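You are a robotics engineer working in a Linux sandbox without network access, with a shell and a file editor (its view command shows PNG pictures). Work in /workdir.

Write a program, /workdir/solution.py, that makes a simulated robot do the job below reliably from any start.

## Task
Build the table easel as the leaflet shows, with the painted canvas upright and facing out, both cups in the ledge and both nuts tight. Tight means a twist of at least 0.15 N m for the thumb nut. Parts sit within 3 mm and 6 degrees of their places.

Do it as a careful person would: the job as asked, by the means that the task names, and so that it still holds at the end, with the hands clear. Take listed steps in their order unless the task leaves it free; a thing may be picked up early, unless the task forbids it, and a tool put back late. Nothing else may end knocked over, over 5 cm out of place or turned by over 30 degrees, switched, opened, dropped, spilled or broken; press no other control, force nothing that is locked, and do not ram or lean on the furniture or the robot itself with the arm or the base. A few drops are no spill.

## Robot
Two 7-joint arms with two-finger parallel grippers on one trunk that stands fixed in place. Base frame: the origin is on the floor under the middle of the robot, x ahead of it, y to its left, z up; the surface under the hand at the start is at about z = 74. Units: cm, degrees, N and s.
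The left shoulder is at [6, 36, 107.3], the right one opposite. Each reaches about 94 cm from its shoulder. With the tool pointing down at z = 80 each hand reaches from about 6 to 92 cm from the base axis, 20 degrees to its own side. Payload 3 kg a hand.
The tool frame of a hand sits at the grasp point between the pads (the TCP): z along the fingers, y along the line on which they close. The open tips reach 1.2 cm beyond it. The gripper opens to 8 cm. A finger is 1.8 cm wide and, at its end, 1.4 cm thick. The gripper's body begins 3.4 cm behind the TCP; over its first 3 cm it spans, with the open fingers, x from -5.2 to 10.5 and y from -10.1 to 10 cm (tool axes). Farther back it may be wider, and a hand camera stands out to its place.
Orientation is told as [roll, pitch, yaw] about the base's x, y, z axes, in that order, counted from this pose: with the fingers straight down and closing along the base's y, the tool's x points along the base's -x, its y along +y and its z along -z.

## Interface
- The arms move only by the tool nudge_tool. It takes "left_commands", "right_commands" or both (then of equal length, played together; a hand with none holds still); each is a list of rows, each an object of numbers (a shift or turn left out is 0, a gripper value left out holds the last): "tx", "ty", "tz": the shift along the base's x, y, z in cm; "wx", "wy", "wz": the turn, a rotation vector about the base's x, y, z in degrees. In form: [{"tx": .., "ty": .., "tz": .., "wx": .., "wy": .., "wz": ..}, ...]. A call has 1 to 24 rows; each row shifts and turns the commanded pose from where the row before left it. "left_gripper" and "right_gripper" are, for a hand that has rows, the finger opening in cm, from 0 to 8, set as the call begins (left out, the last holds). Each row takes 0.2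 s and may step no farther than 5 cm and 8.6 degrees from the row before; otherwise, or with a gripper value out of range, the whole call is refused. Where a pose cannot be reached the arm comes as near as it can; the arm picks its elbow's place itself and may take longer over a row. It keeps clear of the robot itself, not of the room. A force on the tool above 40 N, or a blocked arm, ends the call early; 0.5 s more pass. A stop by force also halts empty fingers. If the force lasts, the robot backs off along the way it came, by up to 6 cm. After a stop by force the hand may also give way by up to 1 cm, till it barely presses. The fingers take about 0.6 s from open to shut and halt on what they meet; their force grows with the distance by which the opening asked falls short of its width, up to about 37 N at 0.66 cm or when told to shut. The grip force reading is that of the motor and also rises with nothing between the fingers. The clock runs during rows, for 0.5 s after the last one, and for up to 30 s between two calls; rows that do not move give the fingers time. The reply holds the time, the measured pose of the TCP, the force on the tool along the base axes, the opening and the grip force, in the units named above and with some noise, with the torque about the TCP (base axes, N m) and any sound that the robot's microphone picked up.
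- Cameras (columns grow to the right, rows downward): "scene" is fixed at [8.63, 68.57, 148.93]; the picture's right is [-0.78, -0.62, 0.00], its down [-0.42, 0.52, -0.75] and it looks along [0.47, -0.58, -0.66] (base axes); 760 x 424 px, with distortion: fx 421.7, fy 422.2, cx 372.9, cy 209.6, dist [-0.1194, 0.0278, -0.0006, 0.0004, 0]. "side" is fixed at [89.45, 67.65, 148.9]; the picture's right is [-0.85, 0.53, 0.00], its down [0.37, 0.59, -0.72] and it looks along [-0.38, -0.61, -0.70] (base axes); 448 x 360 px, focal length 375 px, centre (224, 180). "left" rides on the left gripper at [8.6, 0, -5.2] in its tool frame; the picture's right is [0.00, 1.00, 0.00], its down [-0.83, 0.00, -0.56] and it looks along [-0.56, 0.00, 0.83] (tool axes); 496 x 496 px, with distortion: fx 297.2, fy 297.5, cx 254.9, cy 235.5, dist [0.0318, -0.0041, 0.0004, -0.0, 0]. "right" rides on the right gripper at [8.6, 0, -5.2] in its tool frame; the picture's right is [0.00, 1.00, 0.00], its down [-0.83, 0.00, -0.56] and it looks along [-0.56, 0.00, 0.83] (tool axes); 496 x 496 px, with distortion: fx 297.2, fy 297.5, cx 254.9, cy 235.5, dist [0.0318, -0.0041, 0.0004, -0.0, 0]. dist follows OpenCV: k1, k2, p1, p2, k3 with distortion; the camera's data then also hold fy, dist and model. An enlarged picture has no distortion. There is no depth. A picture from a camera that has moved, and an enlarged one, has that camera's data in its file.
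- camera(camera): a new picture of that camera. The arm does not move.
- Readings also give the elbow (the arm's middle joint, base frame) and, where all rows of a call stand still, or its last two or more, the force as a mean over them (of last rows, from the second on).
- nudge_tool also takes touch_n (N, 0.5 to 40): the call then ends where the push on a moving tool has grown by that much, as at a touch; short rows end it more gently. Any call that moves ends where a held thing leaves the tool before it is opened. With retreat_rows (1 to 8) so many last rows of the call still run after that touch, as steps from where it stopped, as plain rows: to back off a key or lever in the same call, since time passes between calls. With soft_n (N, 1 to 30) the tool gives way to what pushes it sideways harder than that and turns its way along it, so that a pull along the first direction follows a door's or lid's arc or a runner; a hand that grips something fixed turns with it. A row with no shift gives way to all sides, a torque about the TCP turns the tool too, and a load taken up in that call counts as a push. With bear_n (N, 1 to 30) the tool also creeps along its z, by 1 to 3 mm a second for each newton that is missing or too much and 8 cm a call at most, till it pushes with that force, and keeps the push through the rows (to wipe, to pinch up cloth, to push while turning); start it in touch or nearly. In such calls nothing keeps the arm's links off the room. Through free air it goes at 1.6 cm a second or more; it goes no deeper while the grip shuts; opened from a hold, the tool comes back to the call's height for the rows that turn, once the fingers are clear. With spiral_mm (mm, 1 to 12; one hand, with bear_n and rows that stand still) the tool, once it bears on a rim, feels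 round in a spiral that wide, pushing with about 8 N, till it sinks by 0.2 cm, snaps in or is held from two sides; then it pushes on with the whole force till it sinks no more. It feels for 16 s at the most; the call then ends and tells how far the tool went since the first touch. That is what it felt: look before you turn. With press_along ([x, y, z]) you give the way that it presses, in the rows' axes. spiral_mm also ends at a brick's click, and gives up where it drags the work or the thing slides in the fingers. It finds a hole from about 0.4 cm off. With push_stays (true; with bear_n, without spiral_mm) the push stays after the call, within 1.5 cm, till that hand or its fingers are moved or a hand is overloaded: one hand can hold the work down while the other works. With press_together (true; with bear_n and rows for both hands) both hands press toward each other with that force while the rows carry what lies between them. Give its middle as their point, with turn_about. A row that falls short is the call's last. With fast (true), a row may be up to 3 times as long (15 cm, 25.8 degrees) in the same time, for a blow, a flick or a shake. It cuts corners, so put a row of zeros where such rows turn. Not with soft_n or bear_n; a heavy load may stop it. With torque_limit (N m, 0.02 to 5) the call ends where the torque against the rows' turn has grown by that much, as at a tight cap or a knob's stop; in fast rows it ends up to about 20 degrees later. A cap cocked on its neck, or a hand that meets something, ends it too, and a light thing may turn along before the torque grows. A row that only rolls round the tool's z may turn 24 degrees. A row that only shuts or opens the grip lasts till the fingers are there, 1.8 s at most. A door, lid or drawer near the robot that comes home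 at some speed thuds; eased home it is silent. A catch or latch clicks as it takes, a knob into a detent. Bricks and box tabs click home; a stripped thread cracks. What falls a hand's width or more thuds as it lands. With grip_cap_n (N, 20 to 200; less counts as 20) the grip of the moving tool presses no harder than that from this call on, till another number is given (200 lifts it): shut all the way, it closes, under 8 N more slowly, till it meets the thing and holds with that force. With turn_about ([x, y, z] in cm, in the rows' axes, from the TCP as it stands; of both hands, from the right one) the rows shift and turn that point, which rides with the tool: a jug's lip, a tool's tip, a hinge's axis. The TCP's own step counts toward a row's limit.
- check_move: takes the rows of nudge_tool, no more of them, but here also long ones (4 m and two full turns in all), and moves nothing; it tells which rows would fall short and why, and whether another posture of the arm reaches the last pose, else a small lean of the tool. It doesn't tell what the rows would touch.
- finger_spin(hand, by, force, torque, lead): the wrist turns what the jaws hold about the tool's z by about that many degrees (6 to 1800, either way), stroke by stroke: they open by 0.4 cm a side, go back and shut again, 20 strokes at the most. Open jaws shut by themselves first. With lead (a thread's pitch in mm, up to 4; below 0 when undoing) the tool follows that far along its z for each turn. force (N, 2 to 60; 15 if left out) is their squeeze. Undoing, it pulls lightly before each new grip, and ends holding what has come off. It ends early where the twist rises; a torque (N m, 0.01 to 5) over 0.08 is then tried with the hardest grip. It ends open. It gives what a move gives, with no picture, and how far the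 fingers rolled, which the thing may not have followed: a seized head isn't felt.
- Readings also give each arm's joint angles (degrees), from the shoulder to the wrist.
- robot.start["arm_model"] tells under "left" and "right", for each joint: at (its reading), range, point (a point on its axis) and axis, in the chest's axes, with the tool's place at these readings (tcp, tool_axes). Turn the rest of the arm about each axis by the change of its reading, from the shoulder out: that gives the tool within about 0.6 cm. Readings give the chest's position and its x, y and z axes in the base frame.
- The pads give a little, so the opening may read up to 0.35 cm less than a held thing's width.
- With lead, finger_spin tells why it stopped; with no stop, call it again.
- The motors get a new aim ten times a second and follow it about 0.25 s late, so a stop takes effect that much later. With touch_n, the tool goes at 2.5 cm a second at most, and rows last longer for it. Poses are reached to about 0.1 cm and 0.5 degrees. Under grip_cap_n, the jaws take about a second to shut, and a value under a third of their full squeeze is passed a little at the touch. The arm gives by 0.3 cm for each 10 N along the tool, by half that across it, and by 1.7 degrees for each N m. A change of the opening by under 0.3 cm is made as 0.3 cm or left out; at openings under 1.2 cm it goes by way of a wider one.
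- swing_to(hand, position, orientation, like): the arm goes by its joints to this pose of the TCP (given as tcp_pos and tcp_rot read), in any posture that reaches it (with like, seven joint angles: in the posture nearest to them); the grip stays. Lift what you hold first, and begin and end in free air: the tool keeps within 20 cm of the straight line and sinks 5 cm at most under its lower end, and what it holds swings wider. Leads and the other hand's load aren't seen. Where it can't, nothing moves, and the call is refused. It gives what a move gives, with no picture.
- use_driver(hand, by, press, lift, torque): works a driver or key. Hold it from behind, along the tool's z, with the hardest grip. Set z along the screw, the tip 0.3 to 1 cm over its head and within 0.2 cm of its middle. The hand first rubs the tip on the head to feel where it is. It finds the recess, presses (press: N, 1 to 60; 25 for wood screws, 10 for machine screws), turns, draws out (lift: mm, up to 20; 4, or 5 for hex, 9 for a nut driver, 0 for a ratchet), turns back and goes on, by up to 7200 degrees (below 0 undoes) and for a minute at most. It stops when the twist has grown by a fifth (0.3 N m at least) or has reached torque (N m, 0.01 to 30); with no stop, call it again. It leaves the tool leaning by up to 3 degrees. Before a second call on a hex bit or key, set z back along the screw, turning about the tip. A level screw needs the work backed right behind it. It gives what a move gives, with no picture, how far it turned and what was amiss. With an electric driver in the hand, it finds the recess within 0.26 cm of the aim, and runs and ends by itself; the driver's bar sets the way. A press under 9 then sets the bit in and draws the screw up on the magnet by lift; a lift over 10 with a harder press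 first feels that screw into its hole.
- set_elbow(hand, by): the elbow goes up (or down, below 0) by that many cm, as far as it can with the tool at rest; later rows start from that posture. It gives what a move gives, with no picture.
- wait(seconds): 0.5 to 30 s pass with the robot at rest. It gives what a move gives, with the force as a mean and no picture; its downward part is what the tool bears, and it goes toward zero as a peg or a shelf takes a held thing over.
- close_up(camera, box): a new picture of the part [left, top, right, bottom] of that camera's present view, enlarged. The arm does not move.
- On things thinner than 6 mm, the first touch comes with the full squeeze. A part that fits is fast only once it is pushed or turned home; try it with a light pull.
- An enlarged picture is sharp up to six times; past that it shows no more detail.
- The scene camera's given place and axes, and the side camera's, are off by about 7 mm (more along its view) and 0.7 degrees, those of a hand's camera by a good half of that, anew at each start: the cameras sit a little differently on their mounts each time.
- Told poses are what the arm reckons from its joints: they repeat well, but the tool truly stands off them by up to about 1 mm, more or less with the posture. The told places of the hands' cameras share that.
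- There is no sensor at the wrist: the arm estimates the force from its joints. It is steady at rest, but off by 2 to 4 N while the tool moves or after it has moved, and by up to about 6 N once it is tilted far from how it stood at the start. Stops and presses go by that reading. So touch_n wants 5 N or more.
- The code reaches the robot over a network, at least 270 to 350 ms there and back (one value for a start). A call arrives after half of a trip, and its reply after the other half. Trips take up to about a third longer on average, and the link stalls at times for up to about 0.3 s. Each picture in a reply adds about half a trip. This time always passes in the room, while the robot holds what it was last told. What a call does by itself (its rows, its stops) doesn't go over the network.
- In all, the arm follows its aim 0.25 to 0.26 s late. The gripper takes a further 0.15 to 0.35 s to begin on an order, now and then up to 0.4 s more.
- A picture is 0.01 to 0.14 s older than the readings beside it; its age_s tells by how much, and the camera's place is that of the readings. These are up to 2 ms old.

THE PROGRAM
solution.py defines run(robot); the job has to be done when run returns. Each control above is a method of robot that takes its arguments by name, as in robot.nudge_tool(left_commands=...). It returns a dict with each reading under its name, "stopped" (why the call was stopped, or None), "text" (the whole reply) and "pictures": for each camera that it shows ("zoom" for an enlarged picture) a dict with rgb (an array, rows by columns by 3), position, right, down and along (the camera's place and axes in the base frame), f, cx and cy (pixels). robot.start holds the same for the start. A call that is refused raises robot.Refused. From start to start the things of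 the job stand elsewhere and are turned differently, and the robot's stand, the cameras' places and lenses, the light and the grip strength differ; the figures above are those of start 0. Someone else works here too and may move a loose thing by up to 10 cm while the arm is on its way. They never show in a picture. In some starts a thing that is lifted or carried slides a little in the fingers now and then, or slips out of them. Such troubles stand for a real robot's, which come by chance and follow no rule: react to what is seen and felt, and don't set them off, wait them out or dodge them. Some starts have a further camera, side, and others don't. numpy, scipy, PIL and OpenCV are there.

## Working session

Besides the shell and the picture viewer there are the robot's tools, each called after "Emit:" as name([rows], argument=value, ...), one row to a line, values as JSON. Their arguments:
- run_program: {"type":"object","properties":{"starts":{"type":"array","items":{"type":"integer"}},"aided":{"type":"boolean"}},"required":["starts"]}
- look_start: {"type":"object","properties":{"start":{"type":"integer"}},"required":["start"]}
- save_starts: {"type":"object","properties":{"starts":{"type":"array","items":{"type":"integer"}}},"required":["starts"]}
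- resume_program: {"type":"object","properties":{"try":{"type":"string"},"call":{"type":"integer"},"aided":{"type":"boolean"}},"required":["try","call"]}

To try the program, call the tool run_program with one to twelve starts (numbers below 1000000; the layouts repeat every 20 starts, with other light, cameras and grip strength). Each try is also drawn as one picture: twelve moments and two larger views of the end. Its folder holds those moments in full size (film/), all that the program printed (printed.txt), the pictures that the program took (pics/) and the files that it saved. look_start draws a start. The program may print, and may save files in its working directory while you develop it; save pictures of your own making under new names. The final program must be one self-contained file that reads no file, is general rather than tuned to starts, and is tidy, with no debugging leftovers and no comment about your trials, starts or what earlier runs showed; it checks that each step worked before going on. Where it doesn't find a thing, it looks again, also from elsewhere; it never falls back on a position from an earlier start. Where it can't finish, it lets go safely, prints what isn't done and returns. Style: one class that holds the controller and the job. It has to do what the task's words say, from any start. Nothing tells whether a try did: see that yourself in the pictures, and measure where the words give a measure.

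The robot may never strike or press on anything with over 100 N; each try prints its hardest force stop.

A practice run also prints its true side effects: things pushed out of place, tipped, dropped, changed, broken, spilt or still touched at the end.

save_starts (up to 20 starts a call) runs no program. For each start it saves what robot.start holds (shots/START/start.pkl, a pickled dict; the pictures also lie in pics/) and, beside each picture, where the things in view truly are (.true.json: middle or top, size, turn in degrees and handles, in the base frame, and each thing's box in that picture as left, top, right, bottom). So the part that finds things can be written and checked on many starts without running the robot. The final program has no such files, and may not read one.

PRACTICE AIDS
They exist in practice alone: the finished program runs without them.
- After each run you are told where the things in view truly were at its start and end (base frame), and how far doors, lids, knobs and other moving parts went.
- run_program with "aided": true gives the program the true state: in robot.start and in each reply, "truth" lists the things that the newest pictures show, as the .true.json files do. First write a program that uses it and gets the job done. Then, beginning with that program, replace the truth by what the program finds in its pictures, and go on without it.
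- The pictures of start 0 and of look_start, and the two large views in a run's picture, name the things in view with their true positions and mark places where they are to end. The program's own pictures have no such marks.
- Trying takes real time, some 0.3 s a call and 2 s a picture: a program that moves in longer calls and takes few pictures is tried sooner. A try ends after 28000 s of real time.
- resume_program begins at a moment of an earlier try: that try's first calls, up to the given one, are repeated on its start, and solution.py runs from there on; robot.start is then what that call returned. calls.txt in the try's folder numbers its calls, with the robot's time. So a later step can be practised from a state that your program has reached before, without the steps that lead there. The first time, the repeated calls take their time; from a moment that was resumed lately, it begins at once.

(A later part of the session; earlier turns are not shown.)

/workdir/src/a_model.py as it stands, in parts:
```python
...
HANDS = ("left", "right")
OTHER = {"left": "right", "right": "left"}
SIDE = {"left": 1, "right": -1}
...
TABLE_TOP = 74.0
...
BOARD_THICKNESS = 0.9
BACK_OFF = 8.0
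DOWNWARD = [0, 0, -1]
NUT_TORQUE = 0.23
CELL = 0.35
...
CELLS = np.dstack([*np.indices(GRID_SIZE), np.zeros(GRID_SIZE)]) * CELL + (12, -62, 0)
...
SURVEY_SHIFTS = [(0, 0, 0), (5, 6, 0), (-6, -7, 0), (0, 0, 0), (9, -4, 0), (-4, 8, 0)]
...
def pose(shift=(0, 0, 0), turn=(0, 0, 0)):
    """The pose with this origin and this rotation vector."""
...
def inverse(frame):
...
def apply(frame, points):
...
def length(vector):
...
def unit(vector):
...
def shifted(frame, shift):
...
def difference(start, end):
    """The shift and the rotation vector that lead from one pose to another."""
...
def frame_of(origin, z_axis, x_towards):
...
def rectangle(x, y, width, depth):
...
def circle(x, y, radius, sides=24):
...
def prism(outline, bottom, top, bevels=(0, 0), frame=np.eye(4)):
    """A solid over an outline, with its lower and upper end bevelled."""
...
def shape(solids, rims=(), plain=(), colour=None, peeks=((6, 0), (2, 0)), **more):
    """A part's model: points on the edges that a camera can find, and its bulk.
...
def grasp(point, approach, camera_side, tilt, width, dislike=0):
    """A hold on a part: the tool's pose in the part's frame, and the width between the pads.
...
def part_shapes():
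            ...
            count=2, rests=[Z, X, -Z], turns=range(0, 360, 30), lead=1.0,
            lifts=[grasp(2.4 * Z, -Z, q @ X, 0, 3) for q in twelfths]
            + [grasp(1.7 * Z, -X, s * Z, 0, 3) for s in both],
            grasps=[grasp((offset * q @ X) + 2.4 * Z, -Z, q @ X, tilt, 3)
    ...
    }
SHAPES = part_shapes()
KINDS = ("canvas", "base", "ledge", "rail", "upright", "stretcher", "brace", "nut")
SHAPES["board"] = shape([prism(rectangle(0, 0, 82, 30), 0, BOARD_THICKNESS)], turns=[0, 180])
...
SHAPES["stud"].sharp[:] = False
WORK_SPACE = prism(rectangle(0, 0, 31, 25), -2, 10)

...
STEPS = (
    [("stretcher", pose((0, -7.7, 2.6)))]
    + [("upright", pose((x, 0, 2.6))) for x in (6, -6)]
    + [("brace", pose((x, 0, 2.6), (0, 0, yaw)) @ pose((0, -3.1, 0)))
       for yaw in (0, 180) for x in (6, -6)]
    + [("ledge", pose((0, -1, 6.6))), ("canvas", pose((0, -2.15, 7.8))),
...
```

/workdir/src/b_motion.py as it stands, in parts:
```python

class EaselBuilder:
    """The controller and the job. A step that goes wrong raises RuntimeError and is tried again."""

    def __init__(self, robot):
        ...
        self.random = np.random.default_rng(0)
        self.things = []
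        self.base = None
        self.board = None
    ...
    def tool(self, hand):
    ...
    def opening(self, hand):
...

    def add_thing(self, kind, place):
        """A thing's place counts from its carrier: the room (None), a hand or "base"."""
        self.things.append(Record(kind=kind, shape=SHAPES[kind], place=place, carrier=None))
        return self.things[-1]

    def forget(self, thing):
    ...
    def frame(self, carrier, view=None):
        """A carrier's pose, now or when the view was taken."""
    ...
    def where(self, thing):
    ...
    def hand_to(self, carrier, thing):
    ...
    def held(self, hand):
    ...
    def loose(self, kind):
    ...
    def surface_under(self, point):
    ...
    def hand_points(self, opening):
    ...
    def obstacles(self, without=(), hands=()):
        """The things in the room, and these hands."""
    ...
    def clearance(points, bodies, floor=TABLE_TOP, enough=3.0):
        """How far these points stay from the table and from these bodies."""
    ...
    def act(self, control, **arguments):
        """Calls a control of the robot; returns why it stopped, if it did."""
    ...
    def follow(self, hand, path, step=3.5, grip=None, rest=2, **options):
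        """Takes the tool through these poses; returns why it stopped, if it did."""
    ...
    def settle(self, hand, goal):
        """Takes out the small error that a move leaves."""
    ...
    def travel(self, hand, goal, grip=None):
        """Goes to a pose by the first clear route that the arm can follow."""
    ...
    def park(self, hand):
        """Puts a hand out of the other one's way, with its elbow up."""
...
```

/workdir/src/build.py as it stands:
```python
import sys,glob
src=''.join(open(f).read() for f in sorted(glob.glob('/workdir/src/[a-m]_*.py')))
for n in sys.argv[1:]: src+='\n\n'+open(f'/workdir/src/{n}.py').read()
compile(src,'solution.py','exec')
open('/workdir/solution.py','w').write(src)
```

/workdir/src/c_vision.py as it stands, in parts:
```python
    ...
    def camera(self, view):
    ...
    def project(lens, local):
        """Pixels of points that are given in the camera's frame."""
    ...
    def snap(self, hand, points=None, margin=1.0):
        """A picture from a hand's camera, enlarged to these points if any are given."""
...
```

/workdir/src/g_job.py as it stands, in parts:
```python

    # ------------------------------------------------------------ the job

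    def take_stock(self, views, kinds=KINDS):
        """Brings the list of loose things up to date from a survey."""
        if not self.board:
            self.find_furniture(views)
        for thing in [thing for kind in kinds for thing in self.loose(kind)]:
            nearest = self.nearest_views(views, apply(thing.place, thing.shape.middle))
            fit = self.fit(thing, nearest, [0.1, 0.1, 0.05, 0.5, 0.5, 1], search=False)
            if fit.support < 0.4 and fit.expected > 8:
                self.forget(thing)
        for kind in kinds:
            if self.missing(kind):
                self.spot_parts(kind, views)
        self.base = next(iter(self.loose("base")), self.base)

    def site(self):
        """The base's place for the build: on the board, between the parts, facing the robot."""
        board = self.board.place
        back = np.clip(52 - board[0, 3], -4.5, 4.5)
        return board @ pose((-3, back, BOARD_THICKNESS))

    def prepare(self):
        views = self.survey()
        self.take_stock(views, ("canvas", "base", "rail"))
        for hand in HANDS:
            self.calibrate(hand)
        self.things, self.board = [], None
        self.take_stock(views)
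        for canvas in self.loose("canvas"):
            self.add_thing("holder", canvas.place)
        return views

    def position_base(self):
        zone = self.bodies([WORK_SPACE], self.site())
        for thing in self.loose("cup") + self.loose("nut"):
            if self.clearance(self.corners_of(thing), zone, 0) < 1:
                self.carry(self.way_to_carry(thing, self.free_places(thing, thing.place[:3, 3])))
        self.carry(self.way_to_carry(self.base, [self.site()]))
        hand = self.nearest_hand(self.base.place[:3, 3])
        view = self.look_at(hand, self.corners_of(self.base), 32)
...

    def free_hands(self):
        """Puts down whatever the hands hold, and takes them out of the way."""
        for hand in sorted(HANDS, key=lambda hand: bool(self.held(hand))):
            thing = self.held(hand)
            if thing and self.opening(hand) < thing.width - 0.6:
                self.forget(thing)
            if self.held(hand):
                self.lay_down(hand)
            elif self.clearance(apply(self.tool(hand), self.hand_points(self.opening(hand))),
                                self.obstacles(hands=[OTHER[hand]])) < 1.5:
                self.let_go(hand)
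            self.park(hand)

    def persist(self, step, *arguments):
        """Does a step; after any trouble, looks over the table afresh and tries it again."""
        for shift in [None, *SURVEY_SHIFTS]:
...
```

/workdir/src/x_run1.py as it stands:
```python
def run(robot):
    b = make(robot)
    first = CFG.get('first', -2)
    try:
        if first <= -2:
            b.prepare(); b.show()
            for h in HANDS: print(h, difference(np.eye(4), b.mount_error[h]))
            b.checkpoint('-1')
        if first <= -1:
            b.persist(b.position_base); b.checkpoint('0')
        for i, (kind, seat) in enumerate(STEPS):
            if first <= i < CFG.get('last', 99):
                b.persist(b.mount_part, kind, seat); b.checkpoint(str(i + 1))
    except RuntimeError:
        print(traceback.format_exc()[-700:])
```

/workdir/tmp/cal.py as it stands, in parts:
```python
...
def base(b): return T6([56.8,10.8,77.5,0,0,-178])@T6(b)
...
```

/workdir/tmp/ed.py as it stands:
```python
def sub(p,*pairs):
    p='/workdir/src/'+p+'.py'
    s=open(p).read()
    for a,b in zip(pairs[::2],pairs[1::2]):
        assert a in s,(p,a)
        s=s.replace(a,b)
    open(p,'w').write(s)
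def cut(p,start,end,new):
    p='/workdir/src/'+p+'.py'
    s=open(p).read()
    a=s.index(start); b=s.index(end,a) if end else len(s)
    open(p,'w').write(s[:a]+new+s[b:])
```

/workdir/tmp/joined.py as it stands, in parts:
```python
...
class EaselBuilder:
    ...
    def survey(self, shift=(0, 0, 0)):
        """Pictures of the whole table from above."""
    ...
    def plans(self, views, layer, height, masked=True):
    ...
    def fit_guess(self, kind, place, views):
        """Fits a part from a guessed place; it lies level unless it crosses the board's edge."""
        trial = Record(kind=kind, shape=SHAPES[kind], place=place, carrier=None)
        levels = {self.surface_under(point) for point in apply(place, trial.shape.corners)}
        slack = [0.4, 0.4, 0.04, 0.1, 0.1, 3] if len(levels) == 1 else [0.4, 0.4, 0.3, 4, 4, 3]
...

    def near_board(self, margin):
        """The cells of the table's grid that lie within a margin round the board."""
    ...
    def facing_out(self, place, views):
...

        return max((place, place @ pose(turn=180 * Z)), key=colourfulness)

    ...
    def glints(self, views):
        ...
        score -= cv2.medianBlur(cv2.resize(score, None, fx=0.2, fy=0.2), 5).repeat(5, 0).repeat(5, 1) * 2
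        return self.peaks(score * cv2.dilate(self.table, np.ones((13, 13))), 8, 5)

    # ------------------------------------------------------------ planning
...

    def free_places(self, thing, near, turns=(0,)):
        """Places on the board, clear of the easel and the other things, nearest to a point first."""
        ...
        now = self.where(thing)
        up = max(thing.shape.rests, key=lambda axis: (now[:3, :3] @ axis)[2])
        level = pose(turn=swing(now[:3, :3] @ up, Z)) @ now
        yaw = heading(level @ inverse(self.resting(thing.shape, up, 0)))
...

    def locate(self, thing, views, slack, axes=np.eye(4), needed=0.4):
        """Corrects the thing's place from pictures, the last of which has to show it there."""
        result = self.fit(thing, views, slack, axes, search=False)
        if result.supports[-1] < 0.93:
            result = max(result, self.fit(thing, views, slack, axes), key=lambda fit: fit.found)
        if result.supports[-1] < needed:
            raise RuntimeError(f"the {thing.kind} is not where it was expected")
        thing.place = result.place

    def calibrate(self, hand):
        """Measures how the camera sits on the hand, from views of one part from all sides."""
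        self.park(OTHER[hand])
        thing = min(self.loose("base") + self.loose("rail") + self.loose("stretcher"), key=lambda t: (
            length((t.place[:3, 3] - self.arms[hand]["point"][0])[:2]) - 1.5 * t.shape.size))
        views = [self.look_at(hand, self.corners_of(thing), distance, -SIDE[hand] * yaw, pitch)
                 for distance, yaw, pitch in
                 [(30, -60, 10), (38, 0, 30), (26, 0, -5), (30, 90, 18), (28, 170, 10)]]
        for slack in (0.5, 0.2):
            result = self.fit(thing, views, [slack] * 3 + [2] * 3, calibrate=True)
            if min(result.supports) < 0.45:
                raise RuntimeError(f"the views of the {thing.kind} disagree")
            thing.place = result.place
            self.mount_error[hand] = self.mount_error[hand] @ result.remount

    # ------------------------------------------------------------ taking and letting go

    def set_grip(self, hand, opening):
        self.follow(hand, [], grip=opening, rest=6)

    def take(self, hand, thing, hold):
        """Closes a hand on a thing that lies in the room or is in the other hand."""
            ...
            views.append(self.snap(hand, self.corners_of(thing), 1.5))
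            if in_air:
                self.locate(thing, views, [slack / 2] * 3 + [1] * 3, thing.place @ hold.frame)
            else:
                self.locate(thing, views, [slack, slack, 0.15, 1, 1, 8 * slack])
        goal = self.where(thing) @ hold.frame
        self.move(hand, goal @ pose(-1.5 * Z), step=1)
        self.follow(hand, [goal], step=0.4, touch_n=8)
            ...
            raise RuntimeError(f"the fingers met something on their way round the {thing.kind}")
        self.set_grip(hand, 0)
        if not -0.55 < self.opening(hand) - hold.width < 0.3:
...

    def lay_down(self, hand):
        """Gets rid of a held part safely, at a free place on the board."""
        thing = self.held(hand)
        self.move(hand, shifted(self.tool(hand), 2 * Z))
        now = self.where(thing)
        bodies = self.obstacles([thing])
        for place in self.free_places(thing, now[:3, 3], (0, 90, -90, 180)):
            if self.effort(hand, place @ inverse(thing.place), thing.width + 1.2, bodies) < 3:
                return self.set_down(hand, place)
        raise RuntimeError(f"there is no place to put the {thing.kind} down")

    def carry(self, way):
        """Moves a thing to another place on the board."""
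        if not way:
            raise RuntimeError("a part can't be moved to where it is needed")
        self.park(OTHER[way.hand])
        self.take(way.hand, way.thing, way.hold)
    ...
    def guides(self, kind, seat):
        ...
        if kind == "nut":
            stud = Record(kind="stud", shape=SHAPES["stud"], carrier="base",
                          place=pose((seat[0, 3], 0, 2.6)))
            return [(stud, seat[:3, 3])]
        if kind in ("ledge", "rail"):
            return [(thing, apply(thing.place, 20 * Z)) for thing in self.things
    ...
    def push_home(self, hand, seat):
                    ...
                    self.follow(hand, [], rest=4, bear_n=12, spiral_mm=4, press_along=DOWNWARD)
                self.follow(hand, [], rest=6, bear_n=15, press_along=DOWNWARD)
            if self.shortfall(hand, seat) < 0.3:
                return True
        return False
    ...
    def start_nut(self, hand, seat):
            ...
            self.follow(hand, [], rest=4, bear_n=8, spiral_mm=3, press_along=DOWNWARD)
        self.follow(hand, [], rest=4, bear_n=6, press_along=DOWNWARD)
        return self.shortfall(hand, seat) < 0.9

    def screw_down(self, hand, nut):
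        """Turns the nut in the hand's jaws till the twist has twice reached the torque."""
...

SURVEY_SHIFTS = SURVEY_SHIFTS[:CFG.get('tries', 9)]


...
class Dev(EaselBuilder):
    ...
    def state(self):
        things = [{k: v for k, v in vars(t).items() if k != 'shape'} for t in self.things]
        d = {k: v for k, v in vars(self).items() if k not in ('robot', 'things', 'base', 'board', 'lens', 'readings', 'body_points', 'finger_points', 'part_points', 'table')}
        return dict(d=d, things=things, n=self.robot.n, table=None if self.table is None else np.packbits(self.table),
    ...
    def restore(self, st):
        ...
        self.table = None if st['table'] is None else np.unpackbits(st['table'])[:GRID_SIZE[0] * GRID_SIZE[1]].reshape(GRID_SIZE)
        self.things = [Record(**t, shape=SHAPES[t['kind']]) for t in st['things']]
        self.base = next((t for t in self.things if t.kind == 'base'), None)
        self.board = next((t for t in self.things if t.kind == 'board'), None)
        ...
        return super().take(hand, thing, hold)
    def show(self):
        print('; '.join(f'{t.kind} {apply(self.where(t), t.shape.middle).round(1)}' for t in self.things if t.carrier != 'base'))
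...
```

View /workdir/tmp/a.png

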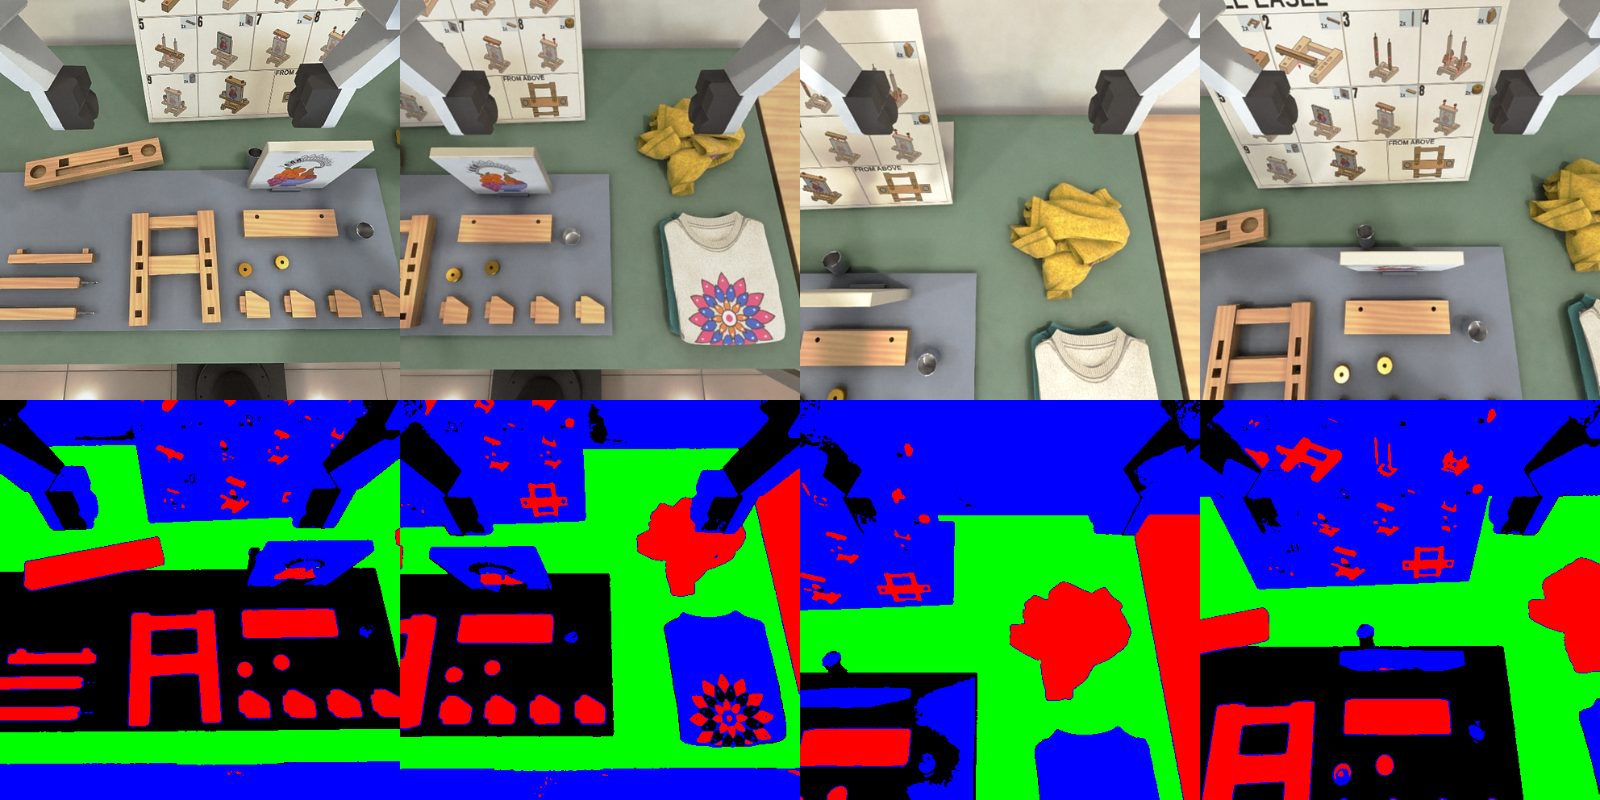

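```bash
cd /workdir && cat > tmp/e.py <<'E'
from ed import *
sub('a_model','KINDS = ("canvas", "base", "ledge", "rail", "upright", "stretcher", "brace", "nut")',
 'KINDS = ("canvas", "base", "ledge", "rail", "upright", "stretcher", "brace", "nut", "cup")',
 '''            lifts=[grasp(2.4 * Z, -Z, q @ X, 0, 3) for q in twelfths]
''','''            lifts=[grasp(1.7 * Z + 0.7 * s * Z, -s * Z, q @ X, 0, 3) for q in twelfths for s in both]
''',
 'WORK_SPACE = prism','HALF_TURN = pose(turn=180 * Z)\nCUP_FLIP = pose(3.4 * Z, 180 * X)\nWORK_SPACE = prism')
sub('b_motion','''    def add_thing(self, kind, place):
        """A thing's place counts from its carrier: the room (None), a hand or "base"."""
        self.things.append(Record(kind=kind, shape=SHAPES[kind], place=place, carrier=None))
        return self.things[-1]
''','''    def add_thing(self, kind, place, model=None):
        self.things.append(new_thing(kind, place, model=model))
        return self.things[-1]
''','''

class EaselBuilder:''','''

def new_thing(kind, place, carrier=None, model=None):
    """A thing's place counts from its carrier: the room (None), a hand or "base"."""
    return Record(kind=kind, shape=model or SHAPES[kind], place=place, carrier=carrier, seat=None)


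class EaselBuilder:''',
'''        self.things = []
''','''        self.calibrated = set()
        self.things = []
''')
sub('d_find','''        trial = Record(kind=kind, shape=SHAPES[kind], place=place, carrier=None)
''','''        trial = new_thing(kind, place)
''','place @ pose(turn=180 * Z)), key=colourfulness','place @ HALF_TURN), key=colourfulness',
'''    def near_board(self, margin):''','''    def find_cloths(self, views):
        """Adds the bulky things that lie on the table beside the board."""
        green = self.merged(self.plans(views, lambda view: view.green, TABLE_TOP), 1)
        covered = np.uint8((green < 0.3) & ~self.near_board(1)) * self.table
        disc = cv2.getStructuringElement(cv2.MORPH_ELLIPSE, (int(8 / CELL),) * 2)
        patches, count = ndimage.label(cv2.morphologyEx(covered, cv2.MORPH_OPEN, disc))
        for number in range(1, count + 1):
            outline = cv2.boxPoints(cv2.minAreaRect(np.float32(CELLS[patches == number, :2])))
            self.add_thing("cloth", pose(TABLE_TOP * Z), shape([prism(outline, 0, 4.5, (0, 1))]))

    def near_board(self, margin):''',
'''        return self.peaks(score * cv2.dilate(self.table, np.ones((13, 13))), 8, 5)
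''','''        spots = self.peaks(score * cv2.dilate(self.table, np.ones((13, 13))), 8, 5)
        return [spot + self.surface_under(spot) * Z for spot, _ in spots]

    def spot_cups(self, views):
        """Takes a close look at each glint, till both cups are known."""
        for spot in self.glints(views):
            room = self.clearance(np.array([spot + 1.6 * Z]), self.obstacles([self.board]), 0)
            if self.missing("cup") and room > 0.5:
                self.examine_glint(spot)

    def examine_glint(self, spot):
        """Adds a cup if one stands or lies at this spot."""
        hand, model = self.nearest_hand(spot), SHAPES["cup"]
        around = apply(pose(spot), prism(rectangle(0, 0, 4.4, 4.4), 0, 3.6).corners)
        self.park(OTHER[hand])
        views = [self.look_at(hand, around, 22)]
        lean = 0.5 if len({self.surface_under(point) for point in around}) == 1 else 12
        fits = [self.fit(new_thing("cup", self.resting(model, up, yaw, spot)), views,
                         [0.8, 0.8, 0.1 + lean / 30, lean, lean, 8])
                for up, yaw in [(Z, 0)] + [(X, yaw) for yaw in range(0, 180, 20)]]
        fit = max(fits, key=lambda fit: fit.support * min(1, fit.found / 30))
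        if fit.support < 0.55:
            return
        axis = fit.place[:3, 2] * np.sign(fit.place[0, 2])
        yaw = np.degrees(np.arctan2(axis[1], axis[0])) * (abs(axis[2]) < 0.7)
        for turn in (0, 180, 60):
            views.append(self.look_at(hand, around, 22, yaw + turn, -15))
            fit = self.fit(new_thing("cup", fit.place), views, [0.3, 0.3, 0.3, lean, lean, 3])
            sight = unit(self.camera(views[-1])[:3, 3] - apply(fit.place, model.middle))
            place = fit.place if sight @ fit.place[:3, 2] > 0 else fit.place @ CUP_FLIP
            if fit.support < 0.5 or not self.is_vacant(model, place):
                return
            if sight @ place[:3, 2] > 0.35:
                place = place if self.is_mouth(place, views[-1]) else place @ CUP_FLIP
                self.add_thing("cup", frame_of(place[:3, 3], place[:3, 2], Z + X / 1000))
                return

    def is_mouth(self, place, view):
        """Whether the cup's upper end is dark and uneven; its bottom is an even mirror."""
        disc = [(x, y, 3.4) for radius in (0.4, 0.8, 1.15) for x, y in circle(0, 0, radius)]
        pixels = self.project(view.lens, apply(inverse(self.camera(view)) @ place, disc))
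        values = ndimage.map_coordinates(view.brightness, pixels.T[::-1], order=1) + 5
        return np.log(values).std() * np.median(view.brightness) / values.mean() > 0.24
''')
sub('e_plan','''    def free_places(self, thing, near, turns=(0,)):''','''    def free_places(self, thing, near, turns=(0,), up=None):''',
'''        up = max(thing.shape.rests, key=lambda axis: (now[:3, :3] @ axis)[2])
''','''        if up is None:
            up = max(thing.shape.rests, key=lambda axis: now[2, :3] @ axis)
''')
cut('f_handle','    def locate(','    # ------------------------------------------------------------ taking and','''    def locate(self, thing, views, slack, axes=np.eye(4), needed=0.4):
        """Corrects the thing's place from pictures, the last of which has to show it there."""
        result = self.fit(thing, views, slack, axes, search=False)
        for enough, widening, gain in ((0.93, 1, 1), (0.75, 4, 1.15)):
            if result.supports[-1] < enough:
                wider = self.fit(thing, views, np.multiply(slack, widening), axes)
                result = wider if wider.found > gain * result.found else result
        if result.supports[-1] < needed:
            raise RuntimeError(f"the {thing.kind} is not where it was expected")
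        thing.place = result.place

    def calibrate(self, hand):
        """Measures how the camera sits on the hand, from views of one part from all sides."""
        self.park(OTHER[hand])
        thing = min(self.loose("base") + self.loose("rail"), key=lambda t: (
            length((t.place[:3, 3] - self.arms[hand]["point"][0])[:2]) - 1.5 * t.shape.size))
        views = [self.look_at(hand, self.corners_of(thing), distance, -SIDE[hand] * yaw, pitch)
                 for distance, yaw, pitch in
                 [(30, -60, 10), (38, 0, 30), (26, 0, -5), (30, 90, 18), (28, 170, 10)]]
        for slack in (0.5, 0.2):
            result = self.fit(thing, views, [slack] * 3 + [2] * 3, calibrate=True)
            if min(result.supports) < 0.45:
                raise RuntimeError(f"the views of the {thing.kind} disagree")
            thing.place = result.place
            self.mount_error[hand] = self.mount_error[hand] @ result.remount
        self.calibrated.add(hand)

''')
cut('f_handle','    def take(','        self.set_grip(hand, 0)','''    def reach_for(self, hand, thing, hold):
        """Brings the open fingers round a thing, looking at it on the way."""
        views = []
        for back, slack in ((BACK_OFF, 0.5), (3.5, 0.2)):
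            goal = self.where(thing) @ hold.frame @ pose(-back * Z)
            if views:
                self.move(hand, goal)
            else:
                self.travel(hand, goal, grip=hold.width + hold.play)
            views.append(self.snap(hand, self.corners_of(thing), 1.5))
            if thing.carrier in HANDS:
                self.locate(thing, views, [slack / 2] * 3 + [1] * 3, thing.place @ hold.frame)
            else:
                self.locate(thing, views, [slack, slack, 0.15, 1, 1, 8 * slack])
        goal = self.where(thing) @ hold.frame
        self.move(hand, goal @ pose(-1.5 * Z), step=1)
        self.follow(hand, [goal], step=0.4, touch_n=8)
        if length(self.tool(hand)[:3, 3] - goal[:3, 3]) > 0.45:
            raise RuntimeError(f"the fingers met something on their way round the {thing.kind}")

    def take(self, hand, thing, hold):
        """Closes a hand on a thing that lies in the room or is in the other hand."""
        self.reach_for(hand, thing, hold)
''')
sub('f_handle','''        if in_air:
            self.let_go(giver)
            self.park(giver)
        else:
            self.move(hand, shifted(self.tool(hand), 4 * Z), step=1.5)
''','''        if giver:
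            self.let_go(giver)
            self.park(giver)
        else:
            self.move(hand, shifted(self.tool(hand), 4 * Z), step=1.5)
''','''            stud = Record(kind="stud", shape=SHAPES["stud"], carrier="base",
                          place=pose((seat[0, 3], 0, 2.6)))
            return [(stud, seat[:3, 3])]
''','''            return [(new_thing("stud", pose((seat[0, 3], 0, 2.6)), "base"), seat[:3, 3])]
''','''                self.follow(hand, [], rest=6, bear_n=15, press_along=DOWNWARD)
''','''                self.follow(hand, [], rest=6, bear_n=15, press_along=DOWNWARD)
            self.check_hold(hand)
''','''        self.follow(hand, [], rest=4, bear_n=6, press_along=DOWNWARD)
''','''        self.follow(hand, [], rest=4, bear_n=6, press_along=DOWNWARD)
        self.check_hold(hand)
''')
cut('f_handle','    def lay_down(','    def carry(','''    def lay_down(self, hand):
        """Gets rid of a held part at a free place on the board, in a stable pose if it can."""
        thing = self.held(hand)
        self.move(hand, shifted(self.tool(hand), 2 * Z))
        held_as, bodies = thing.place, self.obstacles([thing])
        rests = [(held_as @ pose(turn=turn * Z), up)
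                 for turn in thing.shape.turns for up in thing.shape.rests]
        rests.sort(key=lambda rest: rest[0][2, :3] @ rest[1])
        for thing.place, up in rests[:2] + [(held_as, self.where(thing)[2, :3])]:
            places = self.free_places(thing, self.where(thing)[:3, 3], (0, 90, -90, 180), up)
            for place in itertools.islice(places, 40):
                if self.effort(hand, place @ inverse(thing.place), thing.width + 1.2, bodies) < 3:
                    return self.set_down(hand, place)
        raise RuntimeError(f"there is no place to put the {thing.kind} down")

''')
cut('f_handle','    def screw_down(',None,'''    def spin(self, hand, degrees):
        """Turns the nut between the jaws; returns whether the twist reached the torque."""
        stopped = self.act("finger_spin", hand=hand, by=degrees, lead=1, force=20, torque=NUT_TORQUE)
        return "torque" in (stopped or "")

    def tighten(self, nut):
        """Runs a started nut down till the twist has twice reached the torque."""
        ways = self.ways_to_take(nut, nut.shape.grasps)
        if not ways:
            raise RuntimeError("no hand can reach the nut")
        hand, hold, stops = ways[0].hand, ways[0].hold, 0
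        self.park(OTHER[hand])
        self.reach_for(hand, nut, hold)
        for _ in range(10):
            stops += self.spin(hand, 900)
            view = self.snap(hand, self.corners_of(nut))
            self.locate(nut, [view], [0.15, 0.15, 0.2, 0.5, 0.5, 0.01])
            if stops == 2:
                return self.let_go(hand)
            point = apply(self.where(nut), hold.frame[:3, 3])
            self.settle(hand, frame_of(point, -Z, self.tool(hand)[:3, 0]))
        raise RuntimeError("the nut does not come tight")

    def mount_part(self, kind, seat):
        """Fetches a part, puts it in its seat and lets it go; returns the part."""
        hand, goal = self.fetch(kind, seat)
        thing = self.held(hand)
        for _ in range(3):
            found = self.line_up(hand, goal)
            if (self.start_nut if kind == "nut" else self.push_home)(hand, found):
                break
            self.move(hand, self.hover(thing, found, 2), step=1)
        else:
            raise RuntimeError(f"the {thing.kind} did not go in")
        self.hand_to("base", thing)
        thing.place, thing.seat = thing.place @ inverse(goal) @ seat, seat
        if kind == "nut":
            self.spin(hand, 360)
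        self.let_go(hand)
        return thing

    def inspect(self, thing):
        """Checks that a part sits in its seat; one that doesn't counts as loose again."""
        hand = min(HANDS, key=lambda hand: length((self.tool(hand) - self.where(thing))[:3, 3]))
        views = [self.snap(hand)]
        for yaw in (0, 60, -60, None):
            self.locate(self.base, views, [0.1, 0.1, 0.05, 0.1, 0.1, 1], needed=0)
            thing.place = thing.seat
            self.locate(thing, views, [0.15, 0.15, 0.15, 1, 1, 1], needed=0)
            result = self.fit(thing, views, [0.05, 0.05, 0.05, 0.5, 0.5, 0.5], search=False)
            shift, turn = difference(thing.seat, thing.place)
            if result.support > 0.45 and result.found > 10 and length(shift) < 0.45 and length(turn) < 6:
                thing.place = thing.seat
                return
            if yaw is not None:
                self.park(OTHER[hand])
                views.append(self.look_at(hand, self.corners_of(thing), 28, yaw, 0, thing))
        self.hand_to(None, thing)
        thing.seat = None
        raise RuntimeError(f"the {thing.kind} is not in its seat")
''')
open('/workdir/src/g_job.py','w').write('''
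    # ------------------------------------------------------------ the job

    def take_stock(self, views, kinds):
        """Brings the list of loose things up to date from a survey."""
        afresh = not self.board
        if afresh:
            self.find_furniture(views)
        for thing in [thing for kind in kinds for thing in self.loose(kind)]:
            nearest = self.nearest_views(views, apply(thing.place, thing.shape.middle))
            fit = self.fit(thing, nearest, [0.1, 0.1, 0.05, 0.5, 0.5, 1], search=False)
            if fit.support < 0.4 and fit.expected > 8:
                self.forget(thing)
        for kind in kinds:
            if self.missing(kind) and kind != "cup":
                self.spot_parts(kind, views)
        self.base = next(iter(self.loose("base")), self.base)
        if afresh:
            self.find_cloths(views)
        for kind in ("canvas", "base"):
            if self.missing(kind):
                raise RuntimeError(f"the {kind} was not found")
        if not self.loose("holder"):
            self.add_thing("holder", self.loose("canvas")[0].place)
        if "cup" in kinds:
            self.spot_cups(views)

    def look_round(self, shift):
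        """Surveys the table; the first time, the cameras are measured as well."""
        views = self.survey(shift)
        if len(self.calibrated) < 2:
            self.take_stock(views, ("canvas", "base", "rail"))
            for hand in HANDS:
                if hand not in self.calibrated:
                    self.calibrate(hand)
            self.things, self.board = [], None
        self.take_stock(views, KINDS)

    def find_parts(self):
        """Looks for the parts from up to three sides; any still hidden may show later."""
        for shift in SURVEY_SHIFTS[:3]:
            if any(self.missing(kind) for kind in KINDS):
                self.look_round(shift)

    def site(self):
        """The base's place for the build: on the board, between the parts, facing the robot."""
        board = self.board.place
        back = np.clip(52 - board[0, 3], -4.5, 4.5)
        return board @ pose((-3, back, BOARD_THICKNESS))

    def position_base(self):
        """Clears the site and puts the base on it."""
        zone = self.bodies([WORK_SPACE], self.site())
        for thing in self.loose("cup") + self.loose("nut"):
            if self.clearance(self.corners_of(thing), zone, 0) < 1:
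                self.carry(self.way_to_carry(thing, self.free_places(thing, thing.place[:3, 3])))
        shift, turn = difference(self.base.place, self.site())
        if length(shift) > 1.5 or length(turn) > 4 or abs(shift[2]) > 0.2:
            self.carry(self.way_to_carry(self.base, [self.site()]))
        hand = self.nearest_hand(self.base.place[:3, 3])
        self.park(OTHER[hand])
        view = self.look_at(hand, self.corners_of(self.base), 32)
        self.locate(self.base, [view], [0.3, 0.3, 0.05, 0.1, 0.1, 2])

    def seated(self, seat):
        return next((thing for thing in self.things if thing.seat is seat), None)

    def do_step(self, kind, seat):
        thing = self.seated(seat) or self.mount_part(kind, seat)
        if kind == "nut":
            self.tighten(thing)
        self.inspect(thing)

    def free_hands(self):
        """Puts down whatever the hands hold, and takes them out of the way."""
        for hand in sorted(HANDS, key=lambda hand: bool(self.held(hand))):
            thing = self.held(hand)
            if thing and self.opening(hand) < thing.width - 0.6:
                self.forget(thing)
            if self.held(hand):
                self.lay_down(hand)
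            elif self.clearance(apply(self.tool(hand), self.hand_points(self.opening(hand))),
                                self.obstacles(hands=[OTHER[hand]])) < 1.5:
                self.let_go(hand)
            self.park(hand)

    def persist(self, step, *arguments):
        """Does a step; after any trouble, looks over the table afresh and tries it again."""
        for shift in [None, *SURVEY_SHIFTS[::-1]]:
            try:
                if shift:
                    self.free_hands()
                    self.look_round(shift)
                return step(*arguments)
            except RuntimeError as trouble:
                print(f"Trouble: {trouble}.")
        raise RuntimeError("too many tries")
''')
sub('x_dev',"things = [{k: v for k, v in vars(t).items() if k != 'shape'} for t in self.things]",
"things = [{k: v for k, v in vars(t).items() if k != 'shape' or t.kind == 'cloth'} for t in self.things]",
"        self.things = [Record(**t, shape=SHAPES[t['kind']]) for t in st['things']]\n",
"""        self.things = [Record(**{'shape': SHAPES.get(t['kind']), 'seat': None, **t}) for t in st['things']]
        for t in self.things:
            if t.seat is not None: t.seat = min((s for k, s in STEPS), key=lambda s: abs(s - t.seat).sum())
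        if self.things and 'calibrated' not in st['d']: self.calibrated = set(HANDS)
""",
"SURVEY_SHIFTS = SURVEY_SHIFTS[:CFG.get('tries', 9)]\n","",
"    def show(self):","""    def free_hands(self):
        self.troubles = getattr(self, 'troubles', 0) + 1
        if self.troubles > CFG.get('tries', 99): raise SystemError('dev: enough')
        return super().free_hands()
    def inspect(self, thing):
        n = self.robot.n; keep = self.locate; out = []
        def spy(t, *a, **k):
            keep(t, *a, **k)
            if t is thing: out.append(difference(t.seat, t.place))
        self.locate = spy
        try: return super().inspect(thing)
        finally:
            del self.locate
            self.log('inspect', thing.kind, *[f'{s} {t.round(1)}' for s, t in out])
    def show(self):""",
"if k not in ('robot', 'things',","if k not in ('robot', 'locate', 'troubles', 'things',")
open('/workdir/src/x_run1.py','w').write('''def run(robot):
    b = make(robot)
    first = CFG.get('first', -2)
    if first <= -2: pickle.dump(robot.start, open('start.pkl', 'wb'))
    try:
        if CFG.get('survey'): b.look_round((0, 0, 0)); b.show()
        if first <= -2:
            b.persist(b.find_parts)
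            if b.verbose: b.show()
            b.checkpoint('-1')
        if first <= -1 < CFG.get('last', 99):
            b.persist(b.position_base); b.checkpoint('0')
        for i, (kind, seat) in enumerate(STEPS):
            if first <= i < CFG.get('last', 99):
                b.persist(b.do_step, kind, seat); b.checkpoint(str(i + 1))
        b.free_hands(); print('FINISHED')
    except (RuntimeError, SystemError):
        print(traceback.format_exc()[-300:])
''')
E
python3 tmp/e.py && python3 src/build.py x_dev x_run1 && echo '{"verbose":2,"first":12,"state":"/workdir/runs/025_start10/state_12.pkl","survey":1,"tries":1}' > tmp/dev.json; grep -c . runs/025_start10/calls.txt
```

```text
676
```

Emit:
resume_program(try="025_start10", call=676)

```text
start 10: the program crashed; ended at 1890 s after 24 calls; force stops 0; side effects: none; picture: runs/027_start10/film.png
truly, at the start (base frame, cm): easel base middle [60.1, 12.1, 76.2], turned -90.0 degrees; front stretcher middle [55.6, 34.0, 75.8], turned -90.0 degrees; upright middle [45.9, 37.5, 75.8], turned -155.0 degrees; corner brace middle [47.4, -2.0, 75.6], turned -110.0 degrees; corner brace middle [47.4, -9.7, 75.6], turned -110.0 degrees; upright middle [50.9, 37.5, 75.8], turned -155.0 degrees; corner brace middle [47.5, -17.4, 75.6], turned -110.0 degrees; corner brace middle [47.5, -25.1, 75.6], turned -110.0 degrees; canvas ledge middle [73.7, 39.2, 75.7], turned 65.0 degrees; painted canvas middle [69.7, -9.9, 82.4], turned -90.0 degrees; clamp rail middle [61.5, -9.4, 75.8], turned -90.0 degrees; dipper cup middle [75.9, 5.8, 75.7], turned 18.0 degrees; dipper cup middle [39.0, 8.6, 75.5], turned 93.0 degrees; thumb nut middle [47.6, 5.9, 75.5], turned -43.0 degrees; thumb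 nut middle [55.4, 0.4, 75.5], turned -7.0 degrees; long grey parts board middle [58.1, 12.1, 75.0], turned -90.0 degrees
truly, at the end (base frame, cm): easel base middle [53.6, 14.9, 76.2], turned -90.0 degrees; front stretcher middle [46.0, 14.9, 77.8], turned 90.0 degrees; upright middle [53.6, 20.9, 88.0], turned 176.0 degrees; corner brace middle [56.8, 20.9, 79.0], turned -90.0 degrees; corner brace middle [56.8, 8.9, 79.0], turned -90.0 degrees; upright middle [53.6, 8.9, 88.0], turned -94.0 degrees; corner brace middle [50.5, 20.9, 79.0], turned 89.0 degrees; corner brace middle [50.5, 8.9, 79.0], turned 90.0 degrees; canvas ledge middle [52.6, 14.9, 82.4], turned -90.0 degrees; painted canvas middle [51.5, 14.8, 90.2], turned 90.0 degrees; clamp rail middle [52.4, 15.0, 98.0], turned -90.0 degrees; dipper cup middle [75.9, 5.8, 75.7], turned 18.0 degrees; dipper cup middle [39.0, 8.6, 75.5], turned 93.0 degrees; thumb nut middle [53.6, 8.9, 99.5], turned -67.0 degrees; thumb nut middle [53.6, 20.9, 99.5], turned -154.0 degrees; long grey parts board middle [58.1, 12.1, 75.0], turned -90.0 degrees
[700]   fit base@None v683 sup [0.73 0.77 0.79] n=180 d [-0.03  0.03 -0.02] [ 0.   0.2 -0.4] sd [0.02 0.03 0.03]
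Traceback (most recent call last):
  File "solution.py", line 1768, in run
    if CFG.get('survey'): b.look_round((0, 0, 0)); b.show()
                          ~~~~~~~~~~~~^^^^^^^^^^^
  File "solution.py", line 1579, in look_round
    self.take_stock(views, KINDS)
    ~~~~~~~~~~~~~~~^^^^^^^^^^^^^^
  File "solution.py", line 1566, in take_stock
    self.add_thing("holder", self.loose("canvas")[0].place)
                             ~~~~~~~~~~~~~~~~~~~~^^^
IndexError: list index out of range
```

```bash
cd /workdir && cat > tmp/e.py <<'E'
from ed import *
sub('g_job','''        if not self.loose("holder"):
            self.add_thing("holder", self.loose("canvas")[0].place)
''','''        if self.loose("canvas") and not self.loose("holder"):
            self.add_thing("holder", self.loose("canvas")[0].place)
''')
E
python3 tmp/e.py && python3 src/build.py x_dev x_run1; cat tmp/dev.json
```

```text
{"verbose":2,"first":12,"state":"/workdir/runs/025_start10/state_12.pkl","survey":1,"tries":1}
```

Emit:
resume_program(try="025_start10", call=676)

```text
start 10: the program ran to its end; ended at 1998 s after 70 calls; force stops 0; side effects: none; picture: runs/028_start10/film.png
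truly, at the start (base frame, cm): easel base middle [60.1, 12.1, 76.2], turned -90.0 degrees; front stretcher middle [55.6, 34.0, 75.8], turned -90.0 degrees; upright middle [45.9, 37.5, 75.8], turned -155.0 degrees; corner brace middle [47.4, -2.0, 75.6], turned -110.0 degrees; corner brace middle [47.4, -9.7, 75.6], turned -110.0 degrees; upright middle [50.9, 37.5, 75.8], turned -155.0 degrees; corner brace middle [47.5, -17.4, 75.6], turned -110.0 degrees; corner brace middle [47.5, -25.1, 75.6], turned -110.0 degrees; canvas ledge middle [73.7, 39.2, 75.7], turned 65.0 degrees; painted canvas middle [69.7, -9.9, 82.4], turned -90.0 degrees; clamp rail middle [61.5, -9.4, 75.8], turned -90.0 degrees; dipper cup middle [75.9, 5.8, 75.7], turned 18.0 degrees; dipper cup middle [39.0, 8.6, 75.5], turned 93.0 degrees; thumb nut middle [47.6, 5.9, 75.5], turned -43.0 degrees; thumb nut middle [55.4, 0.4, 75.5], turned -7.0 degrees; long grey parts board middle [58.1, 12.1, 75.0], turned -90.0 degrees
truly, at the end (base frame, cm): easel base middle [53.6, 14.9, 76.2], turned -90.0 degrees; front stretcher middle [46.0, 14.9, 77.8], turned 90.0 degrees; upright middle [53.6, 20.9, 88.0], turned 176.0 degrees; corner brace middle [56.8, 20.9, 79.0], turned -90.0 degrees; corner brace middle [56.8, 8.9, 79.0], turned -90.0 degrees; upright middle [53.6, 8.9, 88.0], turned -94.0 degrees; corner brace middle [50.5, 20.9, 79.0], turned 89.0 degrees; corner brace middle [50.5, 8.9, 79.0], turned 90.0 degrees; canvas ledge middle [52.6, 14.9, 82.4], turned -90.0 degrees; painted canvas middle [51.5, 14.8, 90.2], turned 90.0 degrees; clamp rail middle [52.4, 15.0, 98.0], turned -90.0 degrees; dipper cup middle [75.9, 5.8, 75.7], turned 18.0 degrees; dipper cup middle [39.0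, 8.6, 75.5], turned 93.0 degrees; thumb nut middle [53.6, 8.9, 99.5], turned -67.0 degrees; thumb nut middle [53.6, 20.9, 99.5], turned -154.0 degrees; long grey parts board middle [58.1, 12.1, 75.0], turned -90.0 degrees
[700]   fit base@None v683 sup [0.71 0.79 0.85] n=187 d [-0.    0.03 -0.03] [-0.   0.2 -0.5] sd [0.02 0.03 0.03]
board [57.9 11.9 74.4]; leaflet [94.6  4.4 87.2]; base [53.5 14.7 76.2]; cup [38.9  8.6 75.5]; cup [75.8  5.8 75.8]
Trouble: a part can't be moved to where it is needed.
[746]   fit base@None v740 sup [0.66 0.87 0.66] n=176 d [ 0.04 -0.01 -0.04] [ 0.5 -0.7 -0.7] sd [0.02 0.02 0.03]
[746]   fit cup@None v746 sup [0.64 0.65 0.58] n=182 d [ 0.   -0.05  0.  ] [-0.  -0.1  0.3] sd [0.02 0.03 0.04]
[746]   fit cup@None v734 sup [0.64 0.61 0.78] n=270 d [-0.05 -0.17 -0.17] [ 0.  -0.8  0. ] sd [0.03 0.03 0.04]
Trouble: a part can't be moved to where it is needed.
.py", line 1634, in persist
    self.free_hands()
    ~~~~~~~~~~~~~~~^^
  File "solution.py", line 1723, in free_hands
    if self.troubles > CFG.get('tries', 99): raise SystemError('dev: enough')
                                             ^^^^^^^^^^^^^^^^^^^^^^^^^^^^^^^^
SystemError: dev: enough
```

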